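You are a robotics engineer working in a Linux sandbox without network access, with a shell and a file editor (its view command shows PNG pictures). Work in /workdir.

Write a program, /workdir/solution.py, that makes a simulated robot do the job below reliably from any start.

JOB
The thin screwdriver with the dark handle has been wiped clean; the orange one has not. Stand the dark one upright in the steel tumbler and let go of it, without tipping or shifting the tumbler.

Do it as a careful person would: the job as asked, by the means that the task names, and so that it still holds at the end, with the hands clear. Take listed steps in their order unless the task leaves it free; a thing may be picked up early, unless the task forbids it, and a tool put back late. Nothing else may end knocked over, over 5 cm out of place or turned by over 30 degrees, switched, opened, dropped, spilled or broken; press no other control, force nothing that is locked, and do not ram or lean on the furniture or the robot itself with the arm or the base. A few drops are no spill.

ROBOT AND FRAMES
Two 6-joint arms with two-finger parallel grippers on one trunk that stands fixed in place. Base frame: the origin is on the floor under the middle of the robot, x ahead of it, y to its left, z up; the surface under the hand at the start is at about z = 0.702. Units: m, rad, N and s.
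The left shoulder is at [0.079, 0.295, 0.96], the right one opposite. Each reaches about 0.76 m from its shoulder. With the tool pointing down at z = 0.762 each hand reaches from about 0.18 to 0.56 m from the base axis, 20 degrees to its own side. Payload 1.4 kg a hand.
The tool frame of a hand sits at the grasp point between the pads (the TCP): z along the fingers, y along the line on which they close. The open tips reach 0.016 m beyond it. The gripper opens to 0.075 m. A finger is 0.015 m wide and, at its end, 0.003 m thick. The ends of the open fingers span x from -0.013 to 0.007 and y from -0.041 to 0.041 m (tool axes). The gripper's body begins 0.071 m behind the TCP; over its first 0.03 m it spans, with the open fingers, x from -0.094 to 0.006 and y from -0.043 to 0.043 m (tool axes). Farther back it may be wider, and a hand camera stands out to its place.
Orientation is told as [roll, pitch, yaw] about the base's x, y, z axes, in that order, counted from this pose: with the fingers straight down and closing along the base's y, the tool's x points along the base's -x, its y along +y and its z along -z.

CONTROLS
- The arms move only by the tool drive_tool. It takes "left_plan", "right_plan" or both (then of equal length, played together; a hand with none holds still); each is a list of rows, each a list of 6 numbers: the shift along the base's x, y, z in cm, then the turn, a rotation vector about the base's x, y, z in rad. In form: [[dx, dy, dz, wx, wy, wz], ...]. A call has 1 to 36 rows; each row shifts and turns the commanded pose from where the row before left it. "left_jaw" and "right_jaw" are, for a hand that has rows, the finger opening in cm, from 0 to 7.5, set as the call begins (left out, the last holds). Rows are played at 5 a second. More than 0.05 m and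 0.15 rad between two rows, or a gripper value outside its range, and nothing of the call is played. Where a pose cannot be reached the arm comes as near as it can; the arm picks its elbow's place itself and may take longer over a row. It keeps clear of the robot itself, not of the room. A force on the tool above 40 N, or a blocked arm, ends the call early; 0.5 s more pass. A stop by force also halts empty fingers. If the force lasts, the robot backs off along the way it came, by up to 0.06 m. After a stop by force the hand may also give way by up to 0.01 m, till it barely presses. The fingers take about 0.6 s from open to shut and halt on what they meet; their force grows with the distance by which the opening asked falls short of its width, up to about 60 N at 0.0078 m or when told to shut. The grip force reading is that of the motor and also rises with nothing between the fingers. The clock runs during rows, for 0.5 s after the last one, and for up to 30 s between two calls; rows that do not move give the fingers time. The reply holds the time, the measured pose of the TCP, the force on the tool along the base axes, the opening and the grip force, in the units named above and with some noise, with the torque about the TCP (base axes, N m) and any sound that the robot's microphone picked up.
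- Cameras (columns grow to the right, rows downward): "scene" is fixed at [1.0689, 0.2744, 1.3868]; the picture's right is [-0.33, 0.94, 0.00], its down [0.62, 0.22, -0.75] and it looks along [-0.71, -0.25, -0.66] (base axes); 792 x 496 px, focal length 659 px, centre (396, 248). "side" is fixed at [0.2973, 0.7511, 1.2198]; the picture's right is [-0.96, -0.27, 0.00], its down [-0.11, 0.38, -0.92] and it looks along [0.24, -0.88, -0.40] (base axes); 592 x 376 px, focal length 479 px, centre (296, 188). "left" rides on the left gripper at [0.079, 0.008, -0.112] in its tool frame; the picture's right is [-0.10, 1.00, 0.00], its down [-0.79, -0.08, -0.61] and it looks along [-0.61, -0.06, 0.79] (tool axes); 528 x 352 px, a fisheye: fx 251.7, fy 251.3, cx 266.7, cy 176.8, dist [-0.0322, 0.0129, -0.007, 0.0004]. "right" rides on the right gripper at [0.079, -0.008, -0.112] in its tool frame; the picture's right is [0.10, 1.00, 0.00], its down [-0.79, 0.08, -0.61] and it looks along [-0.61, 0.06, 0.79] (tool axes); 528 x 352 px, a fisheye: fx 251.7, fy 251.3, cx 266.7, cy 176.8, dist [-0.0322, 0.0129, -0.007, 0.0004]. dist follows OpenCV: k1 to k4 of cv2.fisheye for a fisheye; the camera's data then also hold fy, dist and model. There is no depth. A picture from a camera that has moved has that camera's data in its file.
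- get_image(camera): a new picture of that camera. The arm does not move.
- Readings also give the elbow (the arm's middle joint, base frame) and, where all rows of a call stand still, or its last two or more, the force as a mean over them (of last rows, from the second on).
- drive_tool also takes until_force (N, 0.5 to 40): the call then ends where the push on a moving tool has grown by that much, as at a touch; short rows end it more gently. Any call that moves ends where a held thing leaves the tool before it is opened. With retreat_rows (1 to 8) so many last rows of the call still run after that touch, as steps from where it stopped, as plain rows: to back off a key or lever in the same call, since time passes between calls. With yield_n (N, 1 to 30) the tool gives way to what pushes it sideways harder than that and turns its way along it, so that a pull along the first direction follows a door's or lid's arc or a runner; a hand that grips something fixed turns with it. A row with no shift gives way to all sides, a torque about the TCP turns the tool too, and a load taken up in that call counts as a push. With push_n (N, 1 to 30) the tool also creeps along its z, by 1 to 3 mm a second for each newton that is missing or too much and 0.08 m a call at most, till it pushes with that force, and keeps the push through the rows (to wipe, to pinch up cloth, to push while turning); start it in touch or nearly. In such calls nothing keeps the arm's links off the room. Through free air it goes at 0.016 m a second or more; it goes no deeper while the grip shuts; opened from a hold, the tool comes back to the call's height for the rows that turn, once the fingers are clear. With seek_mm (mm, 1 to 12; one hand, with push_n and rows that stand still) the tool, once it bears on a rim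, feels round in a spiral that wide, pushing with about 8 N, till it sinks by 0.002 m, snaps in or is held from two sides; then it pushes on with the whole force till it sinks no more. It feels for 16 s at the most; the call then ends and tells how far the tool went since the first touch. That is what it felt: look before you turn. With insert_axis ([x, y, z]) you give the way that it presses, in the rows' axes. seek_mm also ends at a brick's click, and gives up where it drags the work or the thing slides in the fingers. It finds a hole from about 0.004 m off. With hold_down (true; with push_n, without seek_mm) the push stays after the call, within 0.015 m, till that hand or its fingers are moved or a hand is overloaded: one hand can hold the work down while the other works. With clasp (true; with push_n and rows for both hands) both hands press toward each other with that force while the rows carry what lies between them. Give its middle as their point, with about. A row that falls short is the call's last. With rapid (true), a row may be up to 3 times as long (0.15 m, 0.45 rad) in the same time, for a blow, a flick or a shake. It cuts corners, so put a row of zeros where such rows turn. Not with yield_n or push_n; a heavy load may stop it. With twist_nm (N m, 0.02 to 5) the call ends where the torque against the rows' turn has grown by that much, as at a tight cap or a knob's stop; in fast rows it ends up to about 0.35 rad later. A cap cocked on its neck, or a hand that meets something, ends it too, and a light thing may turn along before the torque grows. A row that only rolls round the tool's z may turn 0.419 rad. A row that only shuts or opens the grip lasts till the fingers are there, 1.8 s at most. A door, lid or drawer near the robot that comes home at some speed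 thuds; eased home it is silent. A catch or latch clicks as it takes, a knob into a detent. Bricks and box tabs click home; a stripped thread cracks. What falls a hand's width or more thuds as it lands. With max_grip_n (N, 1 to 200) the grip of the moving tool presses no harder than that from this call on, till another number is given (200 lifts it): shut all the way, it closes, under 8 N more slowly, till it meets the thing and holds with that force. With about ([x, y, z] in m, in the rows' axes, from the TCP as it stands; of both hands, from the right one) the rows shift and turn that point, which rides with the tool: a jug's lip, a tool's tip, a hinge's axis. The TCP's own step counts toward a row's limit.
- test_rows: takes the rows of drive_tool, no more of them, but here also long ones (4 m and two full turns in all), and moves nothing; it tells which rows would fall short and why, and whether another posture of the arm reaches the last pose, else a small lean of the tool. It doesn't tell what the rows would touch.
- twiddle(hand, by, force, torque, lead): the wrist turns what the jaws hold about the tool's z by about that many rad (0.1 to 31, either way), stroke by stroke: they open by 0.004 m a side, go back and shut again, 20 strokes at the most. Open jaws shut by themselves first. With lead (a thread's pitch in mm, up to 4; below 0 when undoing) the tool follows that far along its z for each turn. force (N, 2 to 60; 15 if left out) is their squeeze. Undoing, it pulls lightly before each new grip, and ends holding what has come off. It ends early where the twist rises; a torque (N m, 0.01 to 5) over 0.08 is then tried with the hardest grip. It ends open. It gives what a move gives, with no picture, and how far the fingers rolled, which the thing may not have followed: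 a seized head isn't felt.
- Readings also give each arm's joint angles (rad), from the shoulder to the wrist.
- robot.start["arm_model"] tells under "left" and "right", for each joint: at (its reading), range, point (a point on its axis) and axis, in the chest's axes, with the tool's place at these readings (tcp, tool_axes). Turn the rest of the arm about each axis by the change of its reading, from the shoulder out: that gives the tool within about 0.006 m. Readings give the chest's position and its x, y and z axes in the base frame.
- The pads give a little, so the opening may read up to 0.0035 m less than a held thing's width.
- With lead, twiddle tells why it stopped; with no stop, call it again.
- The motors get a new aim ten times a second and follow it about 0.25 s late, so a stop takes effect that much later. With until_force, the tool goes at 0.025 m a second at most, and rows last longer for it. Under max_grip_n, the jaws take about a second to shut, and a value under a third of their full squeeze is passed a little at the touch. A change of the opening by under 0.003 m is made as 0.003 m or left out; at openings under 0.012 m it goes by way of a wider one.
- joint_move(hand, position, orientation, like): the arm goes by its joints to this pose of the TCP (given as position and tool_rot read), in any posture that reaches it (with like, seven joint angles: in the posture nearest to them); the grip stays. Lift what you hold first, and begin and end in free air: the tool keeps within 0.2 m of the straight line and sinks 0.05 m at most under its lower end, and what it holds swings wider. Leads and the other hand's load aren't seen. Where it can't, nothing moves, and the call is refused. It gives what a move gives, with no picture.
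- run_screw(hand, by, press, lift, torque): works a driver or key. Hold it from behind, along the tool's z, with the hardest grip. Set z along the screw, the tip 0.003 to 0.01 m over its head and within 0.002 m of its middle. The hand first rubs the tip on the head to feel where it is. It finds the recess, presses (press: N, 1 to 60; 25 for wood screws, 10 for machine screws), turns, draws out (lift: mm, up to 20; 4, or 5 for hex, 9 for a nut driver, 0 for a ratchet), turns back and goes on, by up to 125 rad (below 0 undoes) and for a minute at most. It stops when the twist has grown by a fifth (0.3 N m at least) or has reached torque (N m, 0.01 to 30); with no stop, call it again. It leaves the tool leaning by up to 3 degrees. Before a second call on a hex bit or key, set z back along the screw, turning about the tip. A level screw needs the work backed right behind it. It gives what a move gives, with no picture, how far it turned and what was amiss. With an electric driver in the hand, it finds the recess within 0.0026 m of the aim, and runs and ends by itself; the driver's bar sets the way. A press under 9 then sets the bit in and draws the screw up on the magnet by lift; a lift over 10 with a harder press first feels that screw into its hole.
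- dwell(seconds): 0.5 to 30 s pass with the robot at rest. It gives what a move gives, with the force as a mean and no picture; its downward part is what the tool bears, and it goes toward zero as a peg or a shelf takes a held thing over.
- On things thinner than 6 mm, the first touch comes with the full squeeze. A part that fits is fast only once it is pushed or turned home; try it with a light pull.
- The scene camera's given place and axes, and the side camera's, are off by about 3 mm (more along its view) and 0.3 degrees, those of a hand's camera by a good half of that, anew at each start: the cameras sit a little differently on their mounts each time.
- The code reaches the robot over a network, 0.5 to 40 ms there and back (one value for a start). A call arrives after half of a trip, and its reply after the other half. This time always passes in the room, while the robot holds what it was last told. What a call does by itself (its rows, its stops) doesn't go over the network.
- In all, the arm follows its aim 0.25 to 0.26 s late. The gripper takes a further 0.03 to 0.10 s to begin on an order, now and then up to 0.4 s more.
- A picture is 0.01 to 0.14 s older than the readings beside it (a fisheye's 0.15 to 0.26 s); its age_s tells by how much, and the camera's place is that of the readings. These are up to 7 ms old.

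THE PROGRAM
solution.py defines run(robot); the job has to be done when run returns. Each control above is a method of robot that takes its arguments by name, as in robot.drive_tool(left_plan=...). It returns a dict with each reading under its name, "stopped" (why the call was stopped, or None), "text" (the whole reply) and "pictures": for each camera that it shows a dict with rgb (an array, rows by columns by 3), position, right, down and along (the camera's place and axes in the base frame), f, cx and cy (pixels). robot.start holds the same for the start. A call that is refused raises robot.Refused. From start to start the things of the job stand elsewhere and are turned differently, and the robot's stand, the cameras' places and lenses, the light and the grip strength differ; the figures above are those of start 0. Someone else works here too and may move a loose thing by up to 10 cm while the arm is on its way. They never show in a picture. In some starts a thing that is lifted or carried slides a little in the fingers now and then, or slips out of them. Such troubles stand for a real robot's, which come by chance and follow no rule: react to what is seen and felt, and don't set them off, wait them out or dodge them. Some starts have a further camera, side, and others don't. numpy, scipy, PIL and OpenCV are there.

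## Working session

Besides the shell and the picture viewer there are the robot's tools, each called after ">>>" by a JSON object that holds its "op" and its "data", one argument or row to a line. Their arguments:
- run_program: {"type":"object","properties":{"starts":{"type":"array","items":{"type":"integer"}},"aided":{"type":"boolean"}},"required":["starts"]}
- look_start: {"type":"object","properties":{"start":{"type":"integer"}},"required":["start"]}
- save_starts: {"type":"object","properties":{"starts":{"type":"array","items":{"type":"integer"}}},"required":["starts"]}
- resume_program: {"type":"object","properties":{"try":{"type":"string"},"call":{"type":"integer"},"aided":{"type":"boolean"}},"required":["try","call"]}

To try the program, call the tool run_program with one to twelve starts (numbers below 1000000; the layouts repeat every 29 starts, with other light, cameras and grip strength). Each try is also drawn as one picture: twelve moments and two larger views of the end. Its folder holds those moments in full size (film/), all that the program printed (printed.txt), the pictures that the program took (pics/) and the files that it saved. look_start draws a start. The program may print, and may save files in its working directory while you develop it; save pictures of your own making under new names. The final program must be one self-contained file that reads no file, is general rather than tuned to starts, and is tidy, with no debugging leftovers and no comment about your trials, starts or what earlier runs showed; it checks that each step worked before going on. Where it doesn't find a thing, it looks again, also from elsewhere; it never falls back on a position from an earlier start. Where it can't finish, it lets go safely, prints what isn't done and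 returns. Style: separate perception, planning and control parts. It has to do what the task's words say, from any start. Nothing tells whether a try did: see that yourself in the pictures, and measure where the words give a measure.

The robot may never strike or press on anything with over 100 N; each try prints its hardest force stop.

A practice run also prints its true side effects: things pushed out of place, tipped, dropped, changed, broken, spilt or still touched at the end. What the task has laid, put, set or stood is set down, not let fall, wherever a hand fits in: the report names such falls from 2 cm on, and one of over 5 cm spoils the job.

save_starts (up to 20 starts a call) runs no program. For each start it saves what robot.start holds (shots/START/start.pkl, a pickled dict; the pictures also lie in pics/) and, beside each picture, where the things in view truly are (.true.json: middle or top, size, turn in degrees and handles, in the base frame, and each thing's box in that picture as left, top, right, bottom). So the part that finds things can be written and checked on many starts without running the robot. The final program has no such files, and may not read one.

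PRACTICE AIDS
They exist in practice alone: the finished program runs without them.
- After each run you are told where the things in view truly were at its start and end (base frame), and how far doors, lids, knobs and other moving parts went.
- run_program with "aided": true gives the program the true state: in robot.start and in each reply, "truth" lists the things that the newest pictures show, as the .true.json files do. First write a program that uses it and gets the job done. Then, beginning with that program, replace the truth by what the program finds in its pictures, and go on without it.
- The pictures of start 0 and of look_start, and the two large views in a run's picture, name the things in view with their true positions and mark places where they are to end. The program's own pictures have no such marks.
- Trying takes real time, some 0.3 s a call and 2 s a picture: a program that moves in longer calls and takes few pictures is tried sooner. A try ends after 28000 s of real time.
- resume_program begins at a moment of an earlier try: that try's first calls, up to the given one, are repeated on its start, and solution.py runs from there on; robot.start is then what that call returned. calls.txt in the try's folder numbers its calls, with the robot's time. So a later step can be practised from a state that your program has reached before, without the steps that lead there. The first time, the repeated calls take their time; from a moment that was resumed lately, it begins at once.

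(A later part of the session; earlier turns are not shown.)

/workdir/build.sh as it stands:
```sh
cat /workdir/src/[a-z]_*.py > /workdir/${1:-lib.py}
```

```bash
cd /workdir && cat src/a_head.py src/e_job.py
```

```text
"""Stand the thin dark screwdriver in the steel tumbler, tip down."""

import copy
import itertools
from contextlib import contextmanager, suppress
from dataclasses import dataclass, replace

import cv2
import numpy as np
from scipy.ndimage import map_coordinates
from scipy.optimize import least_squares
from scipy.spatial.distance import cdist
from scipy.spatial.transform import Rotation

# Sizes of the things, in m.
TABLE_Z = 0.702
DRIVER_LENGTH = 0.14
HANDLE_LENGTH = 0.072
HANDLE_RADIUS = 0.0075
AXIS_Z = TABLE_Z + 0.007
TUMBLER_RADIUS = 0.04
RIM_RADIUS = 0.0385
RIM_Z = TABLE_Z + 0.1
TUMBLER_FLOOR_Z = TABLE_Z + 0.009
LAP_TABLE_Z = TABLE_Z + 0.24
BEDDING_Z = TABLE_Z + 0.11
# How far the folded bedding reaches out in front of the lap table.
BEDDING_AHEAD = 0.22
# The screwdriver's radius along its length, from the end of its handle.
DRIVER_PROFILE = 0.001 * np.array([
    (0, 0), (0.5, 2.6), (2, 5), (4.5, 6.7), (7.3, 7.3), (14, 7.3), (21, 7.3), (28, 7.3), (33, 7.3), (38, 7.3),
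    (42, 7.1), (45, 6.3), (48, 5.4), (51, 5.2), (54, 5.5), (58, 6.8), (62, 7), (66, 7), (70, 7), (72, 6), (72, 1.6),
    (79, 1.6), (86, 1.6), (93, 1.6), (100, 1.6), (108, 1.6), (116, 1.6), (124, 1.6), (132, 1.6), (140, 1.6)])
# The tumbler's radius below its rim.
TUMBLER_PROFILE = np.linspace([0.001, TUMBLER_RADIUS], [0.036, TUMBLER_RADIUS - 0.0012], 11)

HANDS = ("left", "right")
UP = np.array([0.0, 0.0, 1.0])
TOOL_DOWN = np.diag([-1.0, 1.0, -1.0])


def unit(v):
    return v / np.linalg.norm(v, axis=-1, keepdims=True)


def heading(yaw):
    """Level unit vector(s) of the given yaw."""
    return np.stack([np.cos(yaw), np.sin(yaw), np.zeros_like(yaw)], -1)


def turn(axis, angle):
    """Rotation matrix (or a stack of them) about a unit axis."""
    cross = np.cross(np.eye(3), axis)
    angle = np.asarray(angle)[..., None, None]
    return np.eye(3) + np.sin(angle) * cross + (1 - np.cos(angle)) * (cross @ cross)


def rotation_vector(matrix):
    return Rotation.from_matrix(matrix).as_rotvec()


def wrap(angle):
    return (angle + np.pi) % (2 * np.pi) - np.pi


def ticks(reach, step):
    """Evenly spaced values from -reach to reach."""
    return step * np.arange(-round(reach / step), round(reach / step) + 1)


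def combinations(*ranges):
    return [values.ravel() for values in np.meshgrid(*ranges, indexing="ij")]


class Rig:
    """Both arms and all cameras: moves that keep clear of things, and pictures posed on the map."""

    def __init__(self, robot):
        self.robot = robot
        readings, pictures = dict(robot.start), robot.start["pictures"]
        self.arms = {hand: Arm(robot, hand, readings) for hand in HANDS}
        self.parked = set()
        self.fixed = {"scene": View(pictures["scene"])}
        self.world = World.seen_in(self.fixed["scene"])
        views = [arm.look(self.world.cloth, pictures[hand]) for hand, arm in self.arms.items()]
        views = [view for view in views if view is not None]
        for view in views:
            self.world.extend_maps(view)
        side = self.world.cloth.register(View(pictures["side"])) if "side" in pictures else None
        if side is not None:
            self.fixed["side"] = side
            self.world.extend_maps(side)
        self.first_views = self.past_arms(self.fixed.values()) + views

    def other(self, arm):
        return self.arms[HANDS[1 - HANDS.index(arm.hand)]]

    def space(self, arm):
        return Space(arm.kinematics, self.world, self.other(arm).spheres())

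    def free_spaces(self):
        """Each hand's space once the other arm is out of its way."""
        return {hand: Space(arm.kinematics, self.world, None) for hand, arm in self.arms.items()}

    def go(self, arm, goal, held=None, **options):
        """Take the arm to a posture along a clear way."""
        route = None
        if goal is not None and np.isfinite(goal).all():
            route = plan_path(self.space(arm), arm.joints, goal, arm.opening, held)
        if route is None:
            raise Setback(f"there is no clear way for the {arm.hand} arm")
        self.parked.discard(arm.hand)
        arm.travel(route, **options)

    def park(self, arm):
        if arm.hand not in self.parked:
            eyes = [view.position for view in self.fixed.values()]
            self.go(arm, plan_park(self.space(arm), arm.joints, eyes), tolerance=0.02)
            self.parked.add(arm.hand)

    def take_arm(self, hand):
        """The arm of this hand, with the other one parked."""
        self.park(self.other(self.arms[hand]))
        return self.arms[hand]

    def hand_view(self, arm):
        return arm.look(self.world.cloth) or arm.view()

    def fixed_views(self):
        return [view.showing(self.robot.get_image(camera=name)["pictures"][name]) for name, view in self.fixed.items()]

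    def past_arms(self, views, point=None):
        """The views, blind where they show the arms; given a point, only where the arms may hide it."""
        centres, radii = map(np.concatenate, zip(*[arm.spheres() for arm in self.arms.values()]))
        if point is None:
            return [view.behind(centres, radii) for view in views]
        apart = np.linalg.norm(centres - point, axis=1) > 0.04
        return [view.behind(centres[apart], radii[apart], (point - view.position) @ view.axes[:, 2]) for view in views]

    def survey(self, target):
        """A view of the target from above, which also extends the maps."""
        arm = self.take_arm(HANDS[int(target[1] < 0)])
        self.go(arm, plan_survey(self.space(arm), arm.joints, target), tolerance=0.02)
        view = arm.look(self.world.cloth)
        if view is None:
            return arm.view()
        self.world.extend_maps(view)
        return view

    def viewpoints(self, likeliest):
        """Sets of views of the table: as things are, with the arms out of the way, and then from above."""
        if self.first_views:
            views, self.first_views = self.first_views, None
            yield views
        else:
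            yield self.past_arms(self.fixed_views())
        for arm in self.arms.values():
            with suppress(Setback):
                self.park(arm)
        yield self.past_arms(self.fixed_views())
        for target in survey_targets(self.world, likeliest):
            with suppress(Setback):
                yield [self.survey(target)]


class Job:
    """The order of the steps, the checks between them, and what to do when one fails."""

    STEPS = 40
    SETBACKS = 12
    SURE_SCORE = 0.7

    def __init__(self, robot):
        self.rig = Rig(robot)
        self.world = self.rig.world
        self.lying = None
        self.pick = None
        self.held = None
        self.times_turned = 0
        self.last_place = WORK_CENTRE
        self.ruled_out = []

    @property
    def arm(self):
        return self.rig.arms[self.pick.hand]

    def do(self):
        setbacks = []
        for _ in range(self.STEPS):
            try:
                if self.advance():
                    print("Done: the dark screwdriver stands in the tumbler.")
                    return
            except Setback as setback:
                print(f"Setback: {setback}.")
                setbacks.append(str(setback))
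                stuck = setbacks[-4:] == [str(setback)] * 4
                if stuck or len(setbacks) == self.SETBACKS or isinstance(setback, NotFound):
                    break
        self.give_up()

    def advance(self):
        """Take the step that the state of things calls for; True once the job is seen to be done."""
        if self.held is not None:
            self.check_grip()
            if self.pick.to_turn or not self.stand_in_tumbler():
                self.lay_down()
        elif self.lying is not None:
            self.pick_up()
        elif self.world.tumbler_may_be_filled and self.seen_standing():
            return True
        else:
            self.locate()
        return False

    def give_up(self):
        for _ in range(2):
            if self.held is not None and self.arm.grips_handle():
                with suppress(Setback):
                    self.lay_down()
        if self.held is not None and self.arm.grips_handle():
            print("Not done: the dark screwdriver is still in the hand, as it could not be set down safely.")
            return
        for arm in self.rig.arms.values():
            with suppress(Setback):
                self.rig.park(arm)
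        print("Not done: the dark screwdriver is not seen standing in the tumbler.")

    def locate(self):
        """Find the tumbler and the lying screwdriver, looking from elsewhere till both are seen."""
        world, rim, rims, sightings = self.world, None, [], []
        for views in self.rig.viewpoints(self.last_place):
            if rim is None:
                rims += world.sight_tumbler(views)
                rim = agreed_rim(rims)
                world.rim = world.rim if rim is None else rim
            world.follow_orange(views)
            if lying := world.spot_driver(views, not_at=self.ruled_out):
                sightings.append(lying)
            if rim is not None and any(lying.score > self.SURE_SCORE for lying in sightings):
                break
        if rim is None or not sightings:
            raise NotFound(f"the {'tumbler' if rim is None else 'dark screwdriver'} is not to be seen on the table")
        self.lying = max(sightings, key=lambda lying: lying.score)
        if self.lying.score > self.SURE_SCORE:
            world.tumbler_may_be_filled = False
        with suppress(Setback):
            self.world.follow_things([self.rig.survey(self.lying.middle)])

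    def look_at_driver(self, half_size, costliest):
        """Find the screwdriver again from close by, and check that the chosen grip still suits it."""
        expected, self.lying, self.last_place = self.lying, None, self.lying.middle
        view = self.rig.hand_view(self.arm)
        self.world.follow_things(self.rig.past_arms(self.rig.fixed_views()) + [view])
        self.lying = self.world.spot_driver([view], expected.middle, half_size)
        if self.lying is None:
            if expected.score < self.SURE_SCORE:
                self.ruled_out.append(expected.middle)
            raise Setback("the screwdriver is not where it was seen")
        if cost_here(self.rig.free_spaces(), self.pick, self.lying) > costliest:
            raise Setback("the chosen grip no longer suits the way things lie")
        return self.lying.distance(expected)

    def pick_up(self):
        spaces = self.rig.free_spaces()
        pick = plan_pick(spaces, self.lying, turning_cost=3.0 * (1 + self.times_turned))
        if pick is None:
            self.lying = None
            raise Setback("no hand can take the screwdriver where it lies")
        self.pick = pick
        costliest = cost_here(spaces, pick, self.lying) + 3
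        arm = self.rig.take_arm(pick.hand)
        arm.set_jaws(OPEN, 1)
        self.rig.go(arm, plan_close_look(self.rig.space(arm), pick.grip, self.lying))
        self.look_at_driver(0.22, costliest)
        arm.set_jaws(pick.grip.opening, 1)
        for _ in range(3):
            tcp, tool = pick.grip.pose(self.lying.middle, self.lying.yaw)
            self.rig.go(arm, arm.kinematics.inverse(tcp + 0.03 * UP, tool), speed=0.08, tolerance=0.003)
            if self.look_at_driver(0.13, costliest) < 0.012:
                break
        with arm.dipping(extra=LIFT - 0.03):
            arm.touch_down(*pick.grip.pose(self.lying.middle, self.lying.yaw))
            arm.look(self.world.cloth)
            self.close_on_handle()

    def close_on_handle(self):
        lying, self.lying = self.lying, None
        self.arm.set_jaws(0, 5)
        if not self.arm.grips_handle():
            self.arm.set_jaws(self.pick.grip.opening)
            raise Setback("the fingers did not close on the handle")
        self.held = Held.of(lying, *self.arm.true_pose())
        self.world.tumbler_may_be_filled = False
        self.ruled_out.clear()

    def check_grip(self):
        if not self.arm.grips_handle():
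            self.held, self.last_place = None, self.arm.true_pose()[0]
            self.world.tumbler_may_be_filled = np.linalg.norm((self.last_place - self.world.rim)[:2]) < 0.15
            self.arm.set_jaws(self.pick.grip.opening)
            raise Setback("the screwdriver has slipped out of the fingers")

    def look_at_hold(self, view):
        """See how the screwdriver sits in the fingers, and where the other things stand."""
        self.check_grip()
        fixed = self.rig.fixed_views()
        self.world.follow_things(self.rig.past_arms(fixed))
        tcp, tool = self.arm.true_pose()
        self.held = fit_held(self.held, tcp, tool, view, self.rig.past_arms(fixed, tcp))

    def lay_down(self):
        """Set the screwdriver down on a free part of the table, from where it can best be stood up."""
        arm, grip = self.arm, self.pick.grip
        self.world.follow_things(self.rig.past_arms(self.rig.fixed_views()))
        spot = plan_lay_down(self.rig.free_spaces(), self.pick, self.held.lying_below(*arm.true_pose()))
        if spot is None:
            raise Setback("there is no free place to lay the screwdriver down")
        tcp, tool = grip.pose(spot.middle, spot.yaw)
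        droop = max(0.0, AXIS_Z - (tcp + tool @ self.held.point(DRIVER_LENGTH))[2])
        self.rig.go(arm, arm.kinematics.inverse(tcp + (LIFT + droop) * UP, tool), self.held, speed=0.1)
        self.check_grip()
        view = self.rig.hand_view(arm)
        self.world.follow_things(self.rig.past_arms(self.rig.fixed_views()) + [view])
        if not np.isfinite(cost_here(self.rig.free_spaces(), self.pick, spot)):
            raise Setback("the place for the screwdriver is no longer free")
        with arm.dipping():
            arm.touch_down(tcp, tool)
            arm.open_gently(grip.opening)
            self.held, self.lying = None, spot
        self.times_turned += 1

    def stand_in_tumbler(self):
        """Carry the screwdriver over and stand it in the tumbler; False if this hold does not allow that."""
        arm = self.arm
        self.look_at_hold(self.rig.hand_view(arm))
        placement = plan_placement(self.rig.space(arm), self.held)
        if not np.isfinite(placement.cost):
            return False
        self.look_at_hold(self.look_at_tumbler(placement.azimuth))
        for _ in range(3):
            placement = plan_placement(self.rig.space(arm), self.held)
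            if not np.isfinite(placement.cost):
                return False
            above = arm.kinematics.inverse(placement.tcp + HOVER * UP, placement.tool)
            self.rig.go(arm, above, self.held, speed=0.08, tolerance=0.003)
            rim, tip = self.world.rim, self.held.point(DRIVER_LENGTH)
            self.look_at_hold(arm.view())
            if self.world.rim is not rim:
                raise Setback("the tumbler has been moved")
            slip = self.held.point(DRIVER_LENGTH) - tip
            if np.linalg.norm(slip) < 0.008:
                break
        self.set_in(placement.tcp - placement.tool @ slip, placement.tool)
        return True

    def look_at_tumbler(self, azimuth):
        """Take the hand to where it sees the tumbler well, and fix the tumbler's place from there."""
        arm = self.arm
        for _ in range(3):
            posture = plan_tumbler_look(self.rig.space(arm), arm.joints, azimuth, self.held)
            self.rig.go(arm, posture, self.held, speed=0.1)
            view = self.rig.hand_view(arm)
            rim = self.world.spot_tumbler([view], self.world.rim, 0.18)
            if rim is None:
                rim = self.world.spot_tumbler(self.rig.past_arms(self.rig.fixed_views()))
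                self.world.rim = self.world.rim if rim is None else rim
                azimuth += 0.4
                continue
            shift, self.world.rim = rim - self.world.rim, rim
            if np.linalg.norm(shift) < 0.04:
                return view
        raise Setback("the tumbler is not seen from close by")

    def set_in(self, tcp, tool):
        """Lower the tip to the tumbler's floor, steering by the picture of its rim, and let go."""
        arm, rim = self.arm, self.world.rim
        with arm.dipping():
            if arm.lower(tcp, tool, until=0.03):
                raise Setback("the screwdriver met something above the tumbler's floor")
            self.check_grip()
            shift = self.sight_rim(rim, 0.03) - rim
            if np.linalg.norm(shift[:2]) > 0.006:
                arm.slide(np.r_[(tcp + shift)[:2], arm.true_pose()[0][2]], tool, speed=0.03, tolerance=0.003)
                shift = self.sight_rim(rim + shift, 0.012) - rim
            arm.touch_down(tcp + shift, tool)
            arm.unload()
            self.sight_rim(rim + shift, 0.012)
            self.check_grip()
            self.held, self.last_place, self.world.tumbler_may_be_filled = None, rim, True
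            arm.open_gently(RELEASE_OPENING)

    def sight_rim(self, expected, reach):
        rim, score = fit_rim(Edges(self.arm.view()), expected, reach)
        if score < 0.24:
            raise Setback("the tumbler is not round the screwdriver")
        return rim

    def seen_standing(self):
        """Look into the tumbler, take the hand away, and tell whether the screwdriver stands there."""
        arm = self.arm
        for swing in (0.0, 0.6):
            views = []
            with suppress(Setback):
                views.append(self.look_at_tumbler(azimuth_from(arm.kinematics, self.world.rim) + swing))
            self.rig.park(arm)
            views += self.rig.past_arms(self.rig.fixed_views())
            if stands_in_tumbler(views, self.world.rim):
                return True
        return False


def run(robot):
    Job(robot).do()
```

```bash
cd /workdir && cat src/d_ctrl.py; ls runs | tail -14; cat runs/023_start5003/notes.txt | cut -c1-220 | tail -50
```

```text
# ----------------------------------------------------------------------------
# Control
# ----------------------------------------------------------------------------

class Setback(Exception):
    """A step did not work; the job takes stock and tries again."""


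class NotFound(Setback):
    """A thing has been looked for from everywhere, in vain."""


class Arm:
    """Drives one arm and its gripper. The two arms share the robot's newest readings."""

    ROW_TIME = 0.2

    def __init__(self, robot, hand, readings):
        self.robot, self.hand, self.readings = robot, hand, readings
        self.kinematics = Kinematics(robot.start, hand)

    @property
    def joints(self):
        return np.array(self.readings[f"{self.hand}_joint angles"])[Kinematics.JOINTS]

    @property
    def opening(self):
        return self.readings[f"{self.hand}_grip_width"]

    def read_pose(self):
        tool = Rotation.from_euler("xyz", self.readings[f"{self.hand}_tool_rot"]).as_matrix() @ TOOL_DOWN
        return np.array(self.readings[f"{self.hand}_position"]), tool

    def true_pose(self):
        return self.kinematics.forward(self.joints)[:2]

    def spheres(self):
        centres, radii = arm_spheres(self.kinematics, self.joints[None], hand_spheres(self.opening))
        return centres[0], radii

    def play(self, rows, **options):
        for first in range(0, len(rows), 36):
            plan = {f"{self.hand}_plan": np.asarray(rows[first:first + 36], float).tolist()}
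            try:
                reply = self.robot.drive_tool(**plan, **options)
            except self.robot.Refused as refusal:
                raise Setback(f"the {self.hand} arm's move was refused: {refusal}") from refusal
            self.readings.update(reply)
            if reply["stopped"]:
                raise Setback(f"the {self.hand} arm was stopped: {reply['stopped']}")

    def rest(self):
        """Wait till the arm has stopped swinging."""
        for _ in range(8):
            before = self.read_pose()[0]
            self.play(np.zeros((1, 6)))
            if np.linalg.norm(self.read_pose()[0] - before) < 0.0006:
                return

    def follow(self, postures, speed):
        """Move through a fine sequence of postures, starting and ending gently."""
        tcps, tools, _, _ = self.kinematics.chain(postures)
        shifts = np.linalg.norm(np.diff(tcps, axis=0), axis=1)
        turns = np.linalg.norm(rotation_vector(tools[1:] @ tools[:-1].transpose(0, 2, 1)), axis=1)
        bends = np.abs(np.diff(postures, axis=0)).max(1)
        progress = np.r_[0, np.cumsum(np.maximum(shifts, 0.22 * np.maximum(turns, bends)) + 1e-9)]
        count = int(np.ceil(progress[-1] / (speed * self.ROW_TIME))) + 2
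        steps = np.minimum(np.minimum(np.arange(1, count + 1), np.arange(count, 0, -1)), 3)
        stations = progress[-1] * np.r_[0, np.cumsum(steps)] / steps.sum()
        joints = np.stack([np.interp(stations, progress, angles) for angles in postures.T], -1)
        tcps, tools, _, _ = self.kinematics.chain(joints)
        rows = np.c_[100 * np.diff(tcps, axis=0), rotation_vector(tools[1:] @ tools[:-1].transpose(0, 2, 1))]
        self.play(np.vstack([rows, np.zeros(6)]))
        self.rest()

    def settle(self, joints, tolerance):
        """Work off the lag of the soft joints, till the readings are those of this posture."""
        goal_tcp, goal_tool, _, _ = self.kinematics.chain(joints)
        for _ in range(4):
            tcp, tool = self.read_pose()
            shift, spin = goal_tcp - tcp, rotation_vector(goal_tool @ tool.T)
            if np.linalg.norm(shift) > 0.045 or np.linalg.norm(spin) > 0.16:
                raise Setback(f"the {self.hand} arm did not get where it was sent")
            if max(np.linalg.norm(shift * [1, 1, 0.5]), 0.12 * np.linalg.norm(spin)) < tolerance:
                return
            self.play([0.4 * np.r_[100 * shift, spin]] * 2 + [np.zeros(6)] * 2)

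    def travel(self, route, speed=0.14, tolerance=0.005):
        """Go along straight legs in joint space."""
        parts = np.linspace(0, 1, 20)[:, None]
        self.follow(np.vstack([a + parts * (b - a) for a, b in zip(route, route[1:])]), speed)
        self.settle(route[-1], tolerance)

    def slide(self, tcp, tool, speed=0.06, tolerance=0.005):
        """Go along a straight line to a true pose, or as far along it as the arm reaches."""
        from_tcp, from_tool = self.true_pose()
        parts = np.linspace(0, 1, 16)[1:, None]
        tools = Rotation.from_rotvec(parts * rotation_vector(tool @ from_tool.T)).as_matrix() @ from_tool
        postures = self.kinematics.inverse(from_tcp + parts * (tcp - from_tcp), tools)
        postures = postures[np.isfinite(postures).all(1)]
        if not len(postures):
            raise Setback(f"the {self.hand} arm cannot reach its goal")
        self.follow(np.vstack([self.joints, postures]), speed)
        self.settle(postures[-1], tolerance)

    def rise(self, height, **options):
        tcp, tool = self.true_pose()
        self.slide(tcp + height * UP, tool, **options)

    def step(self, tcp, tool, drop):
        """Go down by drop, steering for the plumb line of the pose; returns how far it truly sank."""
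        from_tcp, from_tool = self.true_pose()
        shift = np.r_[0.5 * (tcp - from_tcp)[:2], -drop]
        spin = 0.5 * rotation_vector(tool @ from_tool.T)
        count = int(np.ceil(np.linalg.norm(shift) / 0.006))
        self.play([np.r_[100 * shift, spin] / count] * count + [np.zeros(6)])
        return from_tcp[2] - self.true_pose()[0][2]

    def lower(self, tcp, tool, until):
        """Lower the tool toward the pose till it touches something, or is within until of its height.

        The soft arm shows a touch by falling behind its command, but so does friction, most of all
        at the start of a move. Returns whether it touched; it then presses no more than lightly.
        """
        behind, moving = 0.0, False
        while (height := self.true_pose()[0][2] - tcp[2]) > until:
            drop = np.clip(min(0.5 * (height - 0.006), height - until + 0.001), 0.003, 0.02)
            sank = self.step(tcp, tool, drop)
            if sank > (0.65 if moving else 0.8) * drop:
                behind, moving = 0.0, True
                continue
            behind += drop - sank
            if sank < 0.4 * drop and behind > (np.clip(0.003 + 0.6 * height, 0.0045, 0.016) if moving else 0.03):
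                self.play([[0, 0, 100 * behind, 0, 0, 0], np.zeros(6)])
                return True
        return False

    def touch_down(self, tcp, tool):
        """Bring the tool lightly down on a surface that it should meet at this pose."""
        if not self.lower(tcp, tool, until=-0.016):
            raise Setback(f"the {self.hand} hand felt nothing where it should touch down")
        if self.true_pose()[0][2] > tcp[2] + 0.012:
            raise Setback(f"the {self.hand} hand met something on its way down")

    @contextmanager
    def dipping(self, extra=0.0):
        """Whatever happens down there, come straight back up to the present height afterwards."""
        height = self.true_pose()[0][2] + extra
        try:
            yield
        finally:
            self.rise(height - self.true_pose()[0][2])

    def unload(self):
        """Ease upward till the tool just begins to rise."""
        low = self.read_pose()[0][2]
        for _ in range(10):
            self.play([[0, 0, 0.25, 0, 0, 0], np.zeros(6)])
            if self.read_pose()[0][2] > low + 0.0007:
                return

    def set_jaws(self, opening, rows=3, force=200):
        self.play(np.zeros((rows, 6)), max_grip_n=force, **{f"{self.hand}_jaw": 100 * opening})

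    def open_gently(self, opening):
        """Ease the grip and open by small steps, so that what leans on a finger follows it without a jolt."""
        for force in (6, 1):
            self.set_jaws(0, 2, force)
        for stage in self.opening + 0.004 * np.array([1, 2, 3, 4, 5, 6, 8]):
            self.set_jaws(min(stage, opening), 1, force=1)
        self.set_jaws(opening, 1)

    def grips_handle(self):
        return 0.007 < self.opening < 0.021

    def view(self, picture=None):
        """The hand camera's picture, posed by the present estimate and blind to the gripper."""
        picture = picture or self.robot.get_image(camera=self.hand)["pictures"][self.hand]
        view = View(picture)
        (read_tcp, read_tool), (tcp, tool) = self.read_pose(), self.true_pose()
        correction = tool @ read_tool.T
        view.position, view.axes = tcp + correction @ (view.position - read_tcp), correction @ view.axes
        return view.without(*[tcp + solid @ tool.T for solid in gripper_solids(self.opening)])

    def look(self, cloth, picture=None):
        """A picture whose pose is corrected on the cloth, which corrects the arm's too; or None."""
        view = self.view(picture)
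        registered = cloth.register(view)
        if registered is not None:
            tcp, tool = self.true_pose()
            correction = registered.axes @ view.axes.T
            self.kinematics.learn(self.joints, registered.position + correction @ (tcp - view.position),
                                  correction @ tool)
        return registered


021_start4004
022_start4017
023_start5000
023_start5001
023_start5002
023_start5003
023_start5004
023_start5005
023_start5006
023_start5007
023_start5008
023_start5009
023_start5010
023_start5011
#21       step h6.9 drop 3.0 sank 2.3
#22       step h6.8 drop 3.0 sank 0.1
#23       step h6.1 drop 3.0 sank 0.8
#24       step h6.0 drop 3.0 sank 0.0
#25 touch [2.3 0.3 7.1]
#26    look right (array([-1.2,  0.1, -0.5]), array([0. , 0.2, 0.2]))
#27 width 0.0139
#30 == stand_in_tumbler
#31    look right (array([1.3, 0.5, 0.3]), array([-0. , -0.2, -0.2]))
#33    tumbler [ 0.605 -0.066  0.802] 0.67 792
#33    tumbler [0.578 0.048 0.802] 0.16 592
#33    orange 2 [[0.44, -0.043], [0.44, -0.046]]
#33 held lean 9.8 -> 9.8 pinch 20.5 -> 20.5 y 1.0
#36    look right (array([-1.8, -2. , -2.2]), array([-0.4,  0.5, -0.1]))
#36    tumbler [ 0.605 -0.065  0.802] 0.60 hand
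#38    tumbler [ 0.605 -0.066  0.802] 0.72 792
#38    tumbler [ 0.607 -0.062  0.802] 0.48 592
#38    orange 2 [[0.44, -0.043], [0.441, -0.045]]
#38 held lean 9.8 -> 8.3 pinch 20.5 -> 20.5 y 1.0
#44    tumbler [ 0.605 -0.066  0.802] 0.67 792
#44    tumbler [ 0.607 -0.062  0.802] 0.56 592
#44    orange 2 [[0.44, -0.043], [0.441, -0.045]]
#44 held lean 8.3 -> 8.3 pinch 20.5 -> 18.5 y 0.0
#44 == set_in
#45       step h101.4 drop 20.0 sank 20.5
#46       step h82.1 drop 20.0 sank 19.3
#47       step h58.7 drop 20.0 sank 23.4
#48       step h36.1 drop 20.0 sank 22.6
#49       step h28.4 drop 7.1 sank 7.7
#50 rim [5.2 1.8 0.7] 0.46 tip 13.4 z 27.6 axis@rim 23.0
#51       step h17.7 drop 10.8 sank 9.9
#52       step h12.3 drop 5.9 sank 5.4
#53       step h9.0 drop 3.1 sank 3.3
#54       step h5.4 drop 3.0 sank 3.6
#55       step h3.0 drop 3.0 sank 2.4
#56       step h0.9 drop 3.0 sank 2.1
#57       step h-1.8 drop 3.0 sank 2.6
#58       step h-1.4 drop 3.0 sank -0.3
#59       step h-0.8 drop 3.0 sank -0.6
#60 touch [ 2.9  0.1 -0.2]
#64 unloaded [-0.2  0.4  0.1] rose 0.2
#65 rim [-0.5  0.5  2. ] 0.50 tip 10.9 z -1.9 axis@rim 26.6
#77 == seen_standing
#81    look right (array([-0.6, -0.2, -0.2]), array([0. , 0. , 0.1]))
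#81    tumbler [ 0.605 -0.065  0.802] 0.61 hand
#85 rim [ 1.  -2.1  0.6] 0.38 
#85 rim [-1.9 -2.3 -4.3] 0.36 
#85 rim [ 0.2 -0.2 -1.3] 0.29 
#85 stands True
#85 PRINT Done: the dark screwdriver stands in the tumbler.
```

```bash
cd /workdir && ls runs/023_start5003 runs/023_start5003/film; ls runs/023_start5003/pics | tail -30 | tr '\n' ' '; cat show.py
```

```text
runs/023_start5003:
calls.txt
film
film.png
log.pkl
notes.txt
pics
printed.txt
solution.py

runs/023_start5003/film:
00_0s.png
01_41s.png
02_52s.png
03_58s.png
04_69s.png
05_77s.png
06_86s.png
07_97s.png
08_108s.png
09_121s.png
10_135s.png
11_136s.png
030_right.json 030_right.png 036_right.json 036_right.png 037_scene.json 037_scene.png 038_side.json 038_side.png 042_right.json 042_right.png 043_scene.json 043_scene.png 044_side.json 044_side.png 049_right.json 049_right.png 050_scene.json 050_scene.png 051_side.json 051_side.png 058_right.json 058_right.png 076_right.json 076_right.png 095_right.json 095_right.png 099_scene.json 099_scene.png 100_side.json 100_side.png import sys,glob,cv2,numpy as np
from common import grid
run=sys.argv[1]; pat=sys.argv[2:]
fs=sorted(f for p in pat for f in glob.glob(f'runs/{run}/pics/{p}.png'))
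ims=[]
for f in fs:
    im=cv2.imread(f); im=cv2.resize(im,(528,352),interpolation=cv2.INTER_AREA); cv2.putText(im,f.split('/')[-1][:-4],(4,16),0,0.55,(0,255,255),1); ims.append(im)
cv2.imwrite('view/show.png',grid(ims,3)); print(len(fs))
```

View /workdir/runs/023_start5003/film.png

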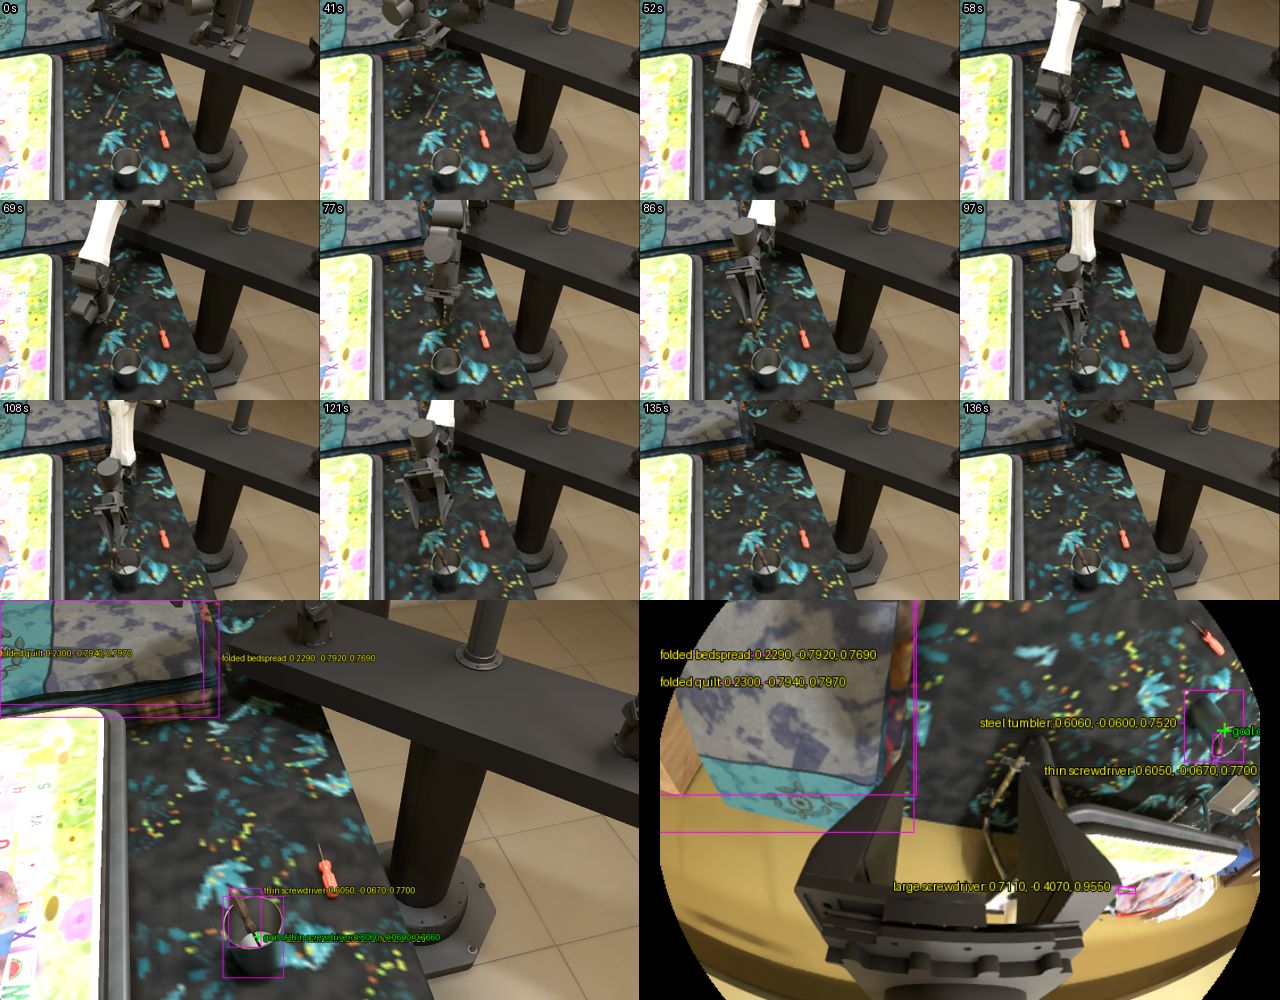

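```bash
cd /workdir && python show.py 023_start5003 '049_right' '058_right' '076_right' '095_right' '099_scene' '100_side'
```

```text
6
```

View /workdir/view/show.png

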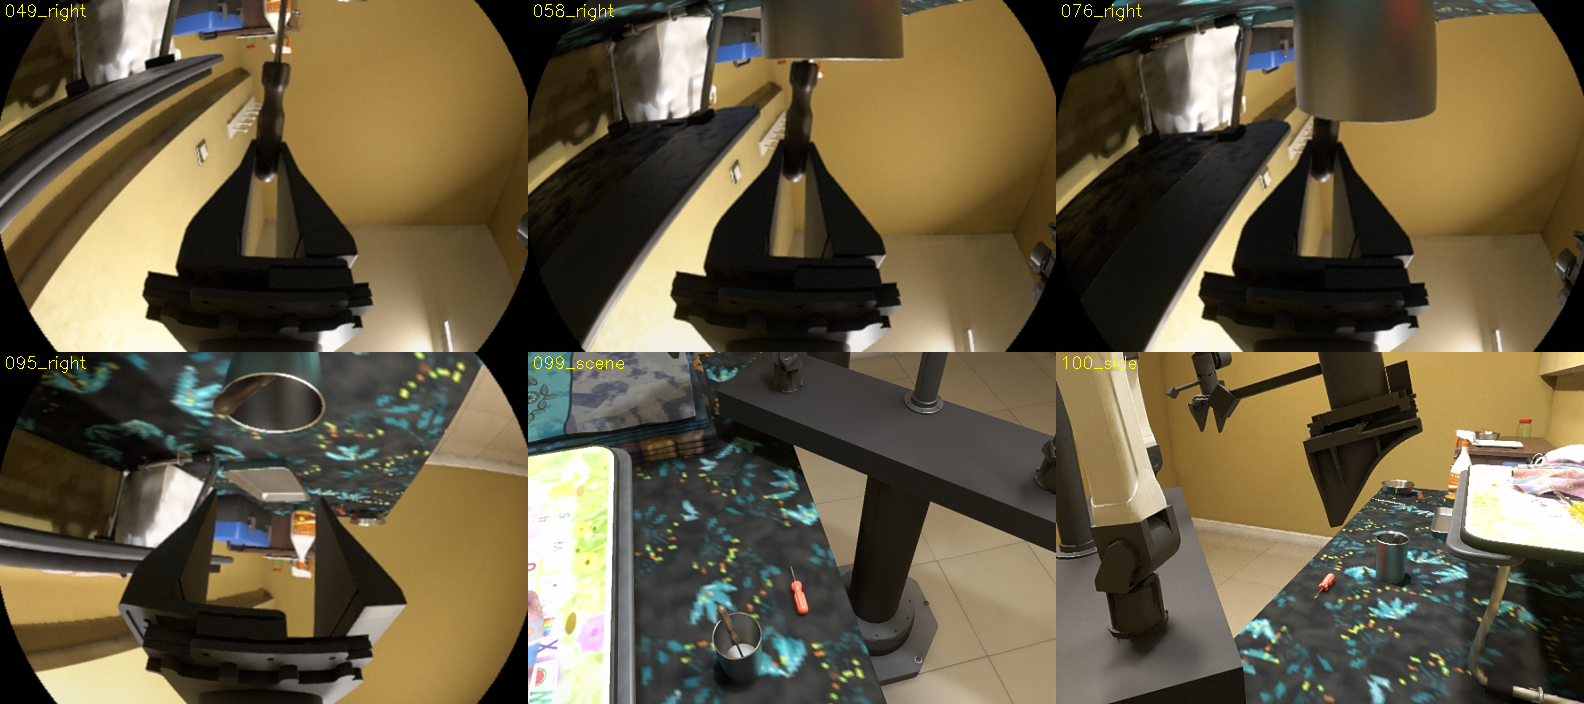

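```bash
cd /workdir && sh build.sh solution.py && python -m pyflakes solution.py 2>&1 | head; python -c "import ast;ast.parse(open('solution.py').read())"; cat src/b_perc.py | sed -n 1,330p
```

```text
python3.13: No module named pyflakes
# ----------------------------------------------------------------------------
# Perception
# ----------------------------------------------------------------------------

class View:
    """A picture together with the pose and the lens of its camera."""

    def __init__(self, picture):
        self.rgb = np.ascontiguousarray(picture["rgb"], dtype=np.uint8)
        self.position = np.array(picture["position"], float)
        axes = np.array([picture["right"], picture["down"], picture["along"]], float).T
        self.axes = Rotation.from_matrix(axes).as_matrix()
        self.focal = np.array([picture["f"], picture.get("fy", picture["f"])], float)
        self.centre = np.array([picture["cx"], picture["cy"]], float)
        self.fisheye = picture.get("model") == "fisheye"
        self.distortion = np.r_[np.asarray(picture["dist"])[::-1], 1.0] if self.fisheye else None
        self.usable = np.zeros(self.rgb.shape[:2], np.uint8)
        self.usable[2:-2, 2:-2] = 1
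        if self.fisheye:
            rows, columns = np.indices(self.usable.shape)
            off_axis = np.hypot(columns - self.centre[0], rows - self.centre[1]) / self.focal[0]
            self.usable[off_axis > 1.03] = 0

    def showing(self, picture):
        """A newer picture from the same camera, which has not moved."""
        view = copy.copy(self)
        view.rgb = np.ascontiguousarray(picture["rgb"], dtype=np.uint8)
        return view

    def without(self, *solids):
        """The same view, blind where it shows these convex solids (each given by its corners)."""
        view = copy.copy(self)
        view.usable = self.usable.copy()
        for corners in solids:
            if ((corners - self.position) @ self.axes[:, 2]).min() > 0.01:
                outline = cv2.convexHull(np.clip(self.project(corners), -5000, 5000).astype(np.int32))
                cv2.fillConvexPoly(view.usable, outline, 0)
                cv2.polylines(view.usable, [outline], True, 0, 7)
        return view

    def unmasked(self):
        view = copy.copy(self)
        view.usable = np.ones_like(self.usable)
        return view

    def behind(self, centres, radii, distance=np.inf):
        """The same view, blind where it shows those of these spheres that are nearer than distance."""
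        view = copy.copy(self)
        view.usable = self.usable.copy()
        for pixel, depth, radius in zip(self.project(centres), (centres - self.position) @ self.axes[:, 2], radii):
            if radius < depth < distance:
                cv2.circle(view.usable, np.rint(pixel).astype(int).tolist(), int(self.focal[0] * radius / depth), 0, -1)
        return view

    def moved(self, change):
        """The same picture with its camera shifted by change[:3] and turned by change[3:]."""
        view = copy.copy(self)
        view.position = self.position + change[:3]
        view.axes = Rotation.from_rotvec(change[3:]).as_matrix() @ self.axes
        return view

    def project(self, points):
        local = (points - self.position) @ self.axes
        if not self.fisheye:
            return self.centre + self.focal * local[..., :2] / np.maximum(local[..., 2:], 1e-3)
        radius = np.hypot(local[..., 0], local[..., 1]) + 1e-9
        angle = np.arctan2(radius, local[..., 2])
        bent = angle * np.polyval(self.distortion, np.minimum(angle, 1.5) ** 2)
        return self.centre + self.focal * local[..., :2] * (bent / radius)[..., None]

    def sample(self, points):
        """Colours at a grid of points in space, and which of the points the picture covers."""
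        pixels = np.clip(self.project(points), -9, 9999).astype(np.float32)
        colours = cv2.remap(self.rgb, pixels, None, cv2.INTER_LINEAR).astype(np.float32)
        return colours, cv2.remap(self.usable, pixels, None, cv2.INTER_NEAREST) > 0

    def steepness(self, points):
        """Sine of the angle at which the camera looks down on the points."""
        return unit(self.position - points)[..., 2]


def gripper_solids(opening):
    """The two fingers and the gripper's body, as corners in the tool frame."""
    finger = np.array([(0.007, 0, 0.017), (-0.01, 0, 0.017), (0.007, 0.004, 0.017), (0.008, 0, -0.06),
                       (0.008, 0.024, -0.06), (-0.094, 0, -0.053), (-0.094, 0.024, -0.053)])
    finger += [0, opening / 2, 0]
    body = np.array(list(itertools.product((0.009, -0.094), (-0.058, 0, 0.058), (-0.056, -0.16))))
    return finger, finger * [1, -1, 1], body


def tumbler_solid(rim):
    ring = rim + (TUMBLER_RADIUS + 0.002) * heading(np.linspace(0, 2 * np.pi, 16))
    return np.vstack([ring, ring - (RIM_Z - TABLE_Z) * UP])


def level_grid(centre, z, half_size, step, yaw=0.0):
    """A square of points at height z; its columns run along the heading of yaw."""
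    along, across = np.meshgrid(ticks(half_size, step), ticks(half_size, step))
    origin = np.array([centre[0], centre[1], z])
    return origin + along[..., None] * heading(yaw) + across[..., None] * heading(yaw + np.pi / 2)


def shifted(image, columns, rows):
    """The image as seen from so many (fractional) pixels farther on."""
    matrix = np.float32([[1, 0, -columns], [0, 1, -rows]])
    return cv2.warpAffine(image, matrix, image.shape[1::-1], borderMode=cv2.BORDER_REPLICATE)


def masked_blur(image, mask, sigma):
    weight = mask.astype(np.float32)
    total = cv2.GaussianBlur(weight, (0, 0), sigma) + 1e-6
    if image.ndim == 3:
        weight, total = weight[..., None], total[..., None]
    return cv2.GaussianBlur(image * weight, (0, 0), sigma) / total


WORK_CENTRE = np.array([0.53, -0.08])
WORK_HALF_SIZE = 0.5


class ClothMap:
    """A top-down map of the table cloth's print, in the frame of the scene camera.

    Matching a picture against it gives the true pose of the camera that took it.
    """

    STEP = 0.002
    PATCH = 14

    def __init__(self, scene_view):
        self.points = level_grid(WORK_CENTRE, TABLE_Z, WORK_HALF_SIZE + 0.06, self.STEP)
        self.total = np.zeros(self.points.shape, np.float32)
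        self.weight = np.zeros(self.points.shape[:2], np.float32)
        self.bare = np.zeros((0, 3))
        self.depth = np.zeros(self.points.shape[:2], np.float32)
        self.add(scene_view)

    def pattern(self, view):
        """Band-passed colour of the cloth as seen in the view, and where it is seen."""
        colours, seen = view.sample(self.points)
        seen &= view.steepness(self.points) > 0.28
        red, green, blue = np.moveaxis(colours, -1, 0)
        level = red + green + blue + 90
        tones = np.stack([(green + blue - 2 * red) / level, 1.5 * (green - blue) / level,
                          0.25 * np.log(level)], -1)
        if seen.any():
            bright = (red > 2.2 * np.percentile(red[seen], 20) + 20).astype(np.uint8)
            bare = cv2.morphologyEx(bright, cv2.MORPH_OPEN, np.ones((13, 13), np.uint8))
            seen &= cv2.dilate(bare, np.ones((5, 5), np.uint8)) == 0
        return (masked_blur(tones, seen, 0.8) - masked_blur(tones, seen, 6)) * seen[..., None], seen

    def add(self, view):
        pattern, seen = self.pattern(view)
        self.total += pattern
        self.weight += seen

    def matches(self, view, reach):
        """Where patches of the cloth lie by the view's pose, and where they lie in the map."""
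        pattern, seen = self.pattern(view)
        mean = self.total / np.maximum(self.weight, 1)[..., None]
        half, window = self.PATCH, (2 * self.PATCH + 1,) * 2
        worthwhile = ((cv2.blur(seen.astype(np.float32), window) > 0.85)
                      & (cv2.blur(np.minimum(self.weight, 1), window) > 0.3)
                      & (cv2.blur((pattern[..., :2] ** 2).sum(-1), window) > 0.02 ** 2))
        wide = half + reach
        guessed, found = [], []
        for row, column in itertools.product(range(wide, len(mean) - wide, 10), repeat=2):
            if not worthwhile[row, column]:
                continue
            fit = cv2.matchTemplate(mean[row - wide:row + wide + 1, column - wide:column + wide + 1],
                                    pattern[row - half:row + half + 1, column - half:column + half + 1],
                                    cv2.TM_CCORR_NORMED)
            _, best, _, (u, v) = cv2.minMaxLoc(fit)
            if best > 0.55 and 0 < u < 2 * reach and 0 < v < 2 * reach:
                offset = [u - reach + peak_offset(fit[v, u - 1:u + 2]),
                          v - reach + peak_offset(fit[v - 1:v + 2, u]), 0]
                guessed.append(self.points[row, column])
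                found.append(self.points[row, column] + self.STEP * np.array(offset))
        return np.array(guessed), np.array(found)

    def register(self, view, reach=25):
        """The view with its camera's pose corrected, or None if too little cloth is recognised."""
        spread = np.repeat([0.02, 0.08], 3)
        change = np.zeros(6)
        for search in (reach, 6, 3):
            guessed, found = self.matches(view.moved(change), search)
            if len(found) < 15:
                return None
            current = view.moved(change)
            rays = (guessed - current.position) @ current.axes

            def misfit(trial):
                moved = view.moved(trial)
                aims = rays @ moved.axes.T
                hits = moved.position + aims * ((TABLE_Z - moved.position[2]) / aims[:, 2:])
                return (hits - found)[:, :2]

            if search == reach:
                change = consensus(misfit, spread)
            for tolerance in (0.008, 0.004, 0.003):
                good = np.linalg.norm(misfit(change), axis=1) < tolerance
                change = least_squares(
                    lambda trial: np.r_[misfit(trial)[good].ravel() / 0.002, trial / spread], change).x
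        if good.sum() < max(15, 0.5 * len(found)) or np.abs(change / spread).max() > 2.5:
            return None
        self.confirm(found[good])
        return view.moved(change)

    def cells(self, points):
        index = np.rint((points[..., :2] - self.points[0, 0, :2]) / self.STEP).astype(int)
        return np.moveaxis(np.clip(index, 0, len(self.points) - 1), -1, 0)

    def confirm(self, points):
        """Note that two views agree on level cloth at these points."""
        self.bare = np.vstack([self.bare, points])
        columns, rows = self.cells(self.bare)
        unseen = np.ones(self.depth.shape, bool)
        unseen[rows, columns] = False

        def distance(mask):
            return self.STEP * cv2.distanceTransform(mask.astype(np.uint8), cv2.DIST_L2, 5)

        grown = distance(unseen) < 0.08
        table = distance(grown) > 0.065
        self.depth = distance(table) - distance(~table)

    def depth_inside(self, points):
        """How far the points lie within the level cloth recognised so far (below 0: outside)."""
        columns, rows = self.cells(points)
        return self.depth[rows, columns]


def peak_offset(three):
    """Sub-pixel place of a peak, from its value and those of its two neighbours."""
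    return 0.5 * (three[0] - three[2]) / (three[0] + three[2] - 2 * three[1] - 1e-9)


def consensus(misfit, spread, trials=400):
    """The small change of pose that most matches agree with (RANSAC, linearised)."""
    base = misfit(np.zeros(6))
    slope = np.stack([(misfit(1e-4 * axis) - base) / 1e-4 for axis in np.eye(6)], -1)
    picks = np.random.default_rng(0).integers(len(base), size=(trials, 3))
    a, b = slope[picks].reshape(trials, 6, 6), base[picks].reshape(trials, 6, 1)
    a_t = a.transpose(0, 2, 1)
    changes = -np.linalg.solve(a_t @ a + np.diag((0.003 / spread) ** 2), a_t @ b)[..., 0]
    errors = np.linalg.norm(base + np.einsum("nij,tj->tni", slope, changes), axis=-1)
    return changes[(errors < 0.006).sum(1).argmax()]


@dataclass
class Lying:
    """The screwdriver on the table: its middle, and the yaw from handle to tip."""
    middle: np.ndarray
    yaw: float
    score: float = 0.0

    def point(self, from_butt):
        return self.middle + (from_butt - DRIVER_LENGTH / 2) * heading(self.yaw)

    def distance(self, other):
        """How far apart the two lie at their ends."""
        return max(np.linalg.norm(self.point(end) - other.point(end)) for end in (0, DRIVER_LENGTH))


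def colour_cues(view, points):
    """Log of red, likeness to the dark handle's brown, likeness to orange, and coverage."""
    colours, seen = view.sample(points)
    seen &= view.steepness(points) > 0.25
    if seen.sum() < 100:
        return np.zeros(seen.shape + (4,), np.float32)
    red, green, blue = np.moveaxis(np.log(colours + 8), -1, 0)
    warmth = masked_blur(red - green, seen, 1.0)
    grey = seen & (red < np.percentile(red[seen], 60)) & (np.abs(warmth) < 0.1)
    grey = grey if grey.any() else seen
    warmth -= np.median(warmth[grey])
    yellowness = masked_blur(green - blue, seen, 1.0) - np.median((green - blue)[grey])
    glow = np.exp(red - np.median(red[grey])) * (1 - np.exp(-warmth))
    orange = np.clip((glow - 0.8) / 0.3, 0, 1) * (warmth > 0.25) * (yellowness < 0.7 * warmth)
    brown = np.clip((warmth - 0.02) / 0.1, 0, 1) * np.clip((0.6 - warmth) / 0.1, 0, 1)
    brown *= np.clip((0.25 + 1.2 * warmth - yellowness) / 0.1, 0, 1)
    brown *= 1 - cv2.dilate(orange, np.ones((5, 5), np.uint8))
    return np.stack([red, brown * seen, orange * seen, seen], -1).astype(np.float32)


def driver_likeness(cues, step, slack, least_seen):
    """For each pixel, how well a screwdriver with its middle there and its tip to the right fits."""
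    red, brown, _, seen = (np.ascontiguousarray(cue) for cue in np.moveaxis(cues, -1, 0))

    def smooth(image, length, width):
        return cv2.blur(image, (2 * round(length / step / 2) + 1, 2 * round(width / step / 2) + 1))

    def flanks(image, distance):
        return shifted(image, 0, distance / step), shifted(image, 0, -distance / step)

    def stretch(image, start, end):
        return shifted(smooth(image, end - start, 0), (start + end) / 2 / step, 0)

    line = smooth(red, 0.005, 0)
    covered = seen * np.minimum(*flanks(seen, 0.005))
    ridge = np.clip((line - np.maximum(*flanks(line, 0.004))) / 0.25, -0.2, 1) * covered
    bar = smooth(brown, 0, 0.009) - np.mean(flanks(smooth(brown, 0, 0.005), 0.0135), 0)
    hump = smooth(red, 0.005, 0.009) - np.mean(flanks(smooth(red, 0.005, 0.003), 0.0115), 0)
    bar = 0.75 * bar + 0.25 * np.clip(hump / 0.3, -1, 1) * smooth(brown, 0, 0.009)
    butt, tip = -DRIVER_LENGTH / 2, DRIVER_LENGTH / 2
    collar = butt + HANDLE_LENGTH
    overhang = np.maximum(stretch(bar, butt - 0.018, butt - 0.002), 0)
    overhang += np.maximum(stretch(bar, collar + 0.002, collar + 0.018) - 0.2, 0)
    handle = stretch(bar, butt, collar) - 0.2 * overhang
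    shaft = stretch(ridge, collar, tip) / np.maximum(stretch(covered, collar, tip), least_seen)
    shaft -= 0.2 * np.maximum(stretch(ridge, tip + 0.002, tip + 0.018), 0)
    shaft = cv2.dilate(shaft, np.ones((2 * slack + 1, 1), np.uint8))
    return 0.3 * (handle + shaft) + 0.4 * np.minimum(handle, shaft)


def best_driver_fit(cues, points, step, yaws, slack, least_seen, allowed):
    """The best fit over all pixels of a top-down grid and the given yaws."""
    size = len(cues)
    middle = ((size - 1) / 2,) * 2
    best = None
    for yaw in yaws:
        matrix = cv2.getRotationMatrix2D(middle, np.degrees(yaw), 1)
        likeness = driver_likeness(cv2.warpAffine(cues, matrix, (size, size)), step, slack, least_seen)
        mask = cv2.warpAffine(allowed, matrix, (size, size))
        _, score, _, (column, row) = cv2.minMaxLoc(likeness, mask)
        if best is None or score > best.score:
            offset = (column - middle[0]) * heading(yaw) + (row - middle[1]) * heading(yaw + np.pi / 2)
            best = Lying(points[size // 2, size // 2] + step * offset, wrap(yaw), score)
    return best
```

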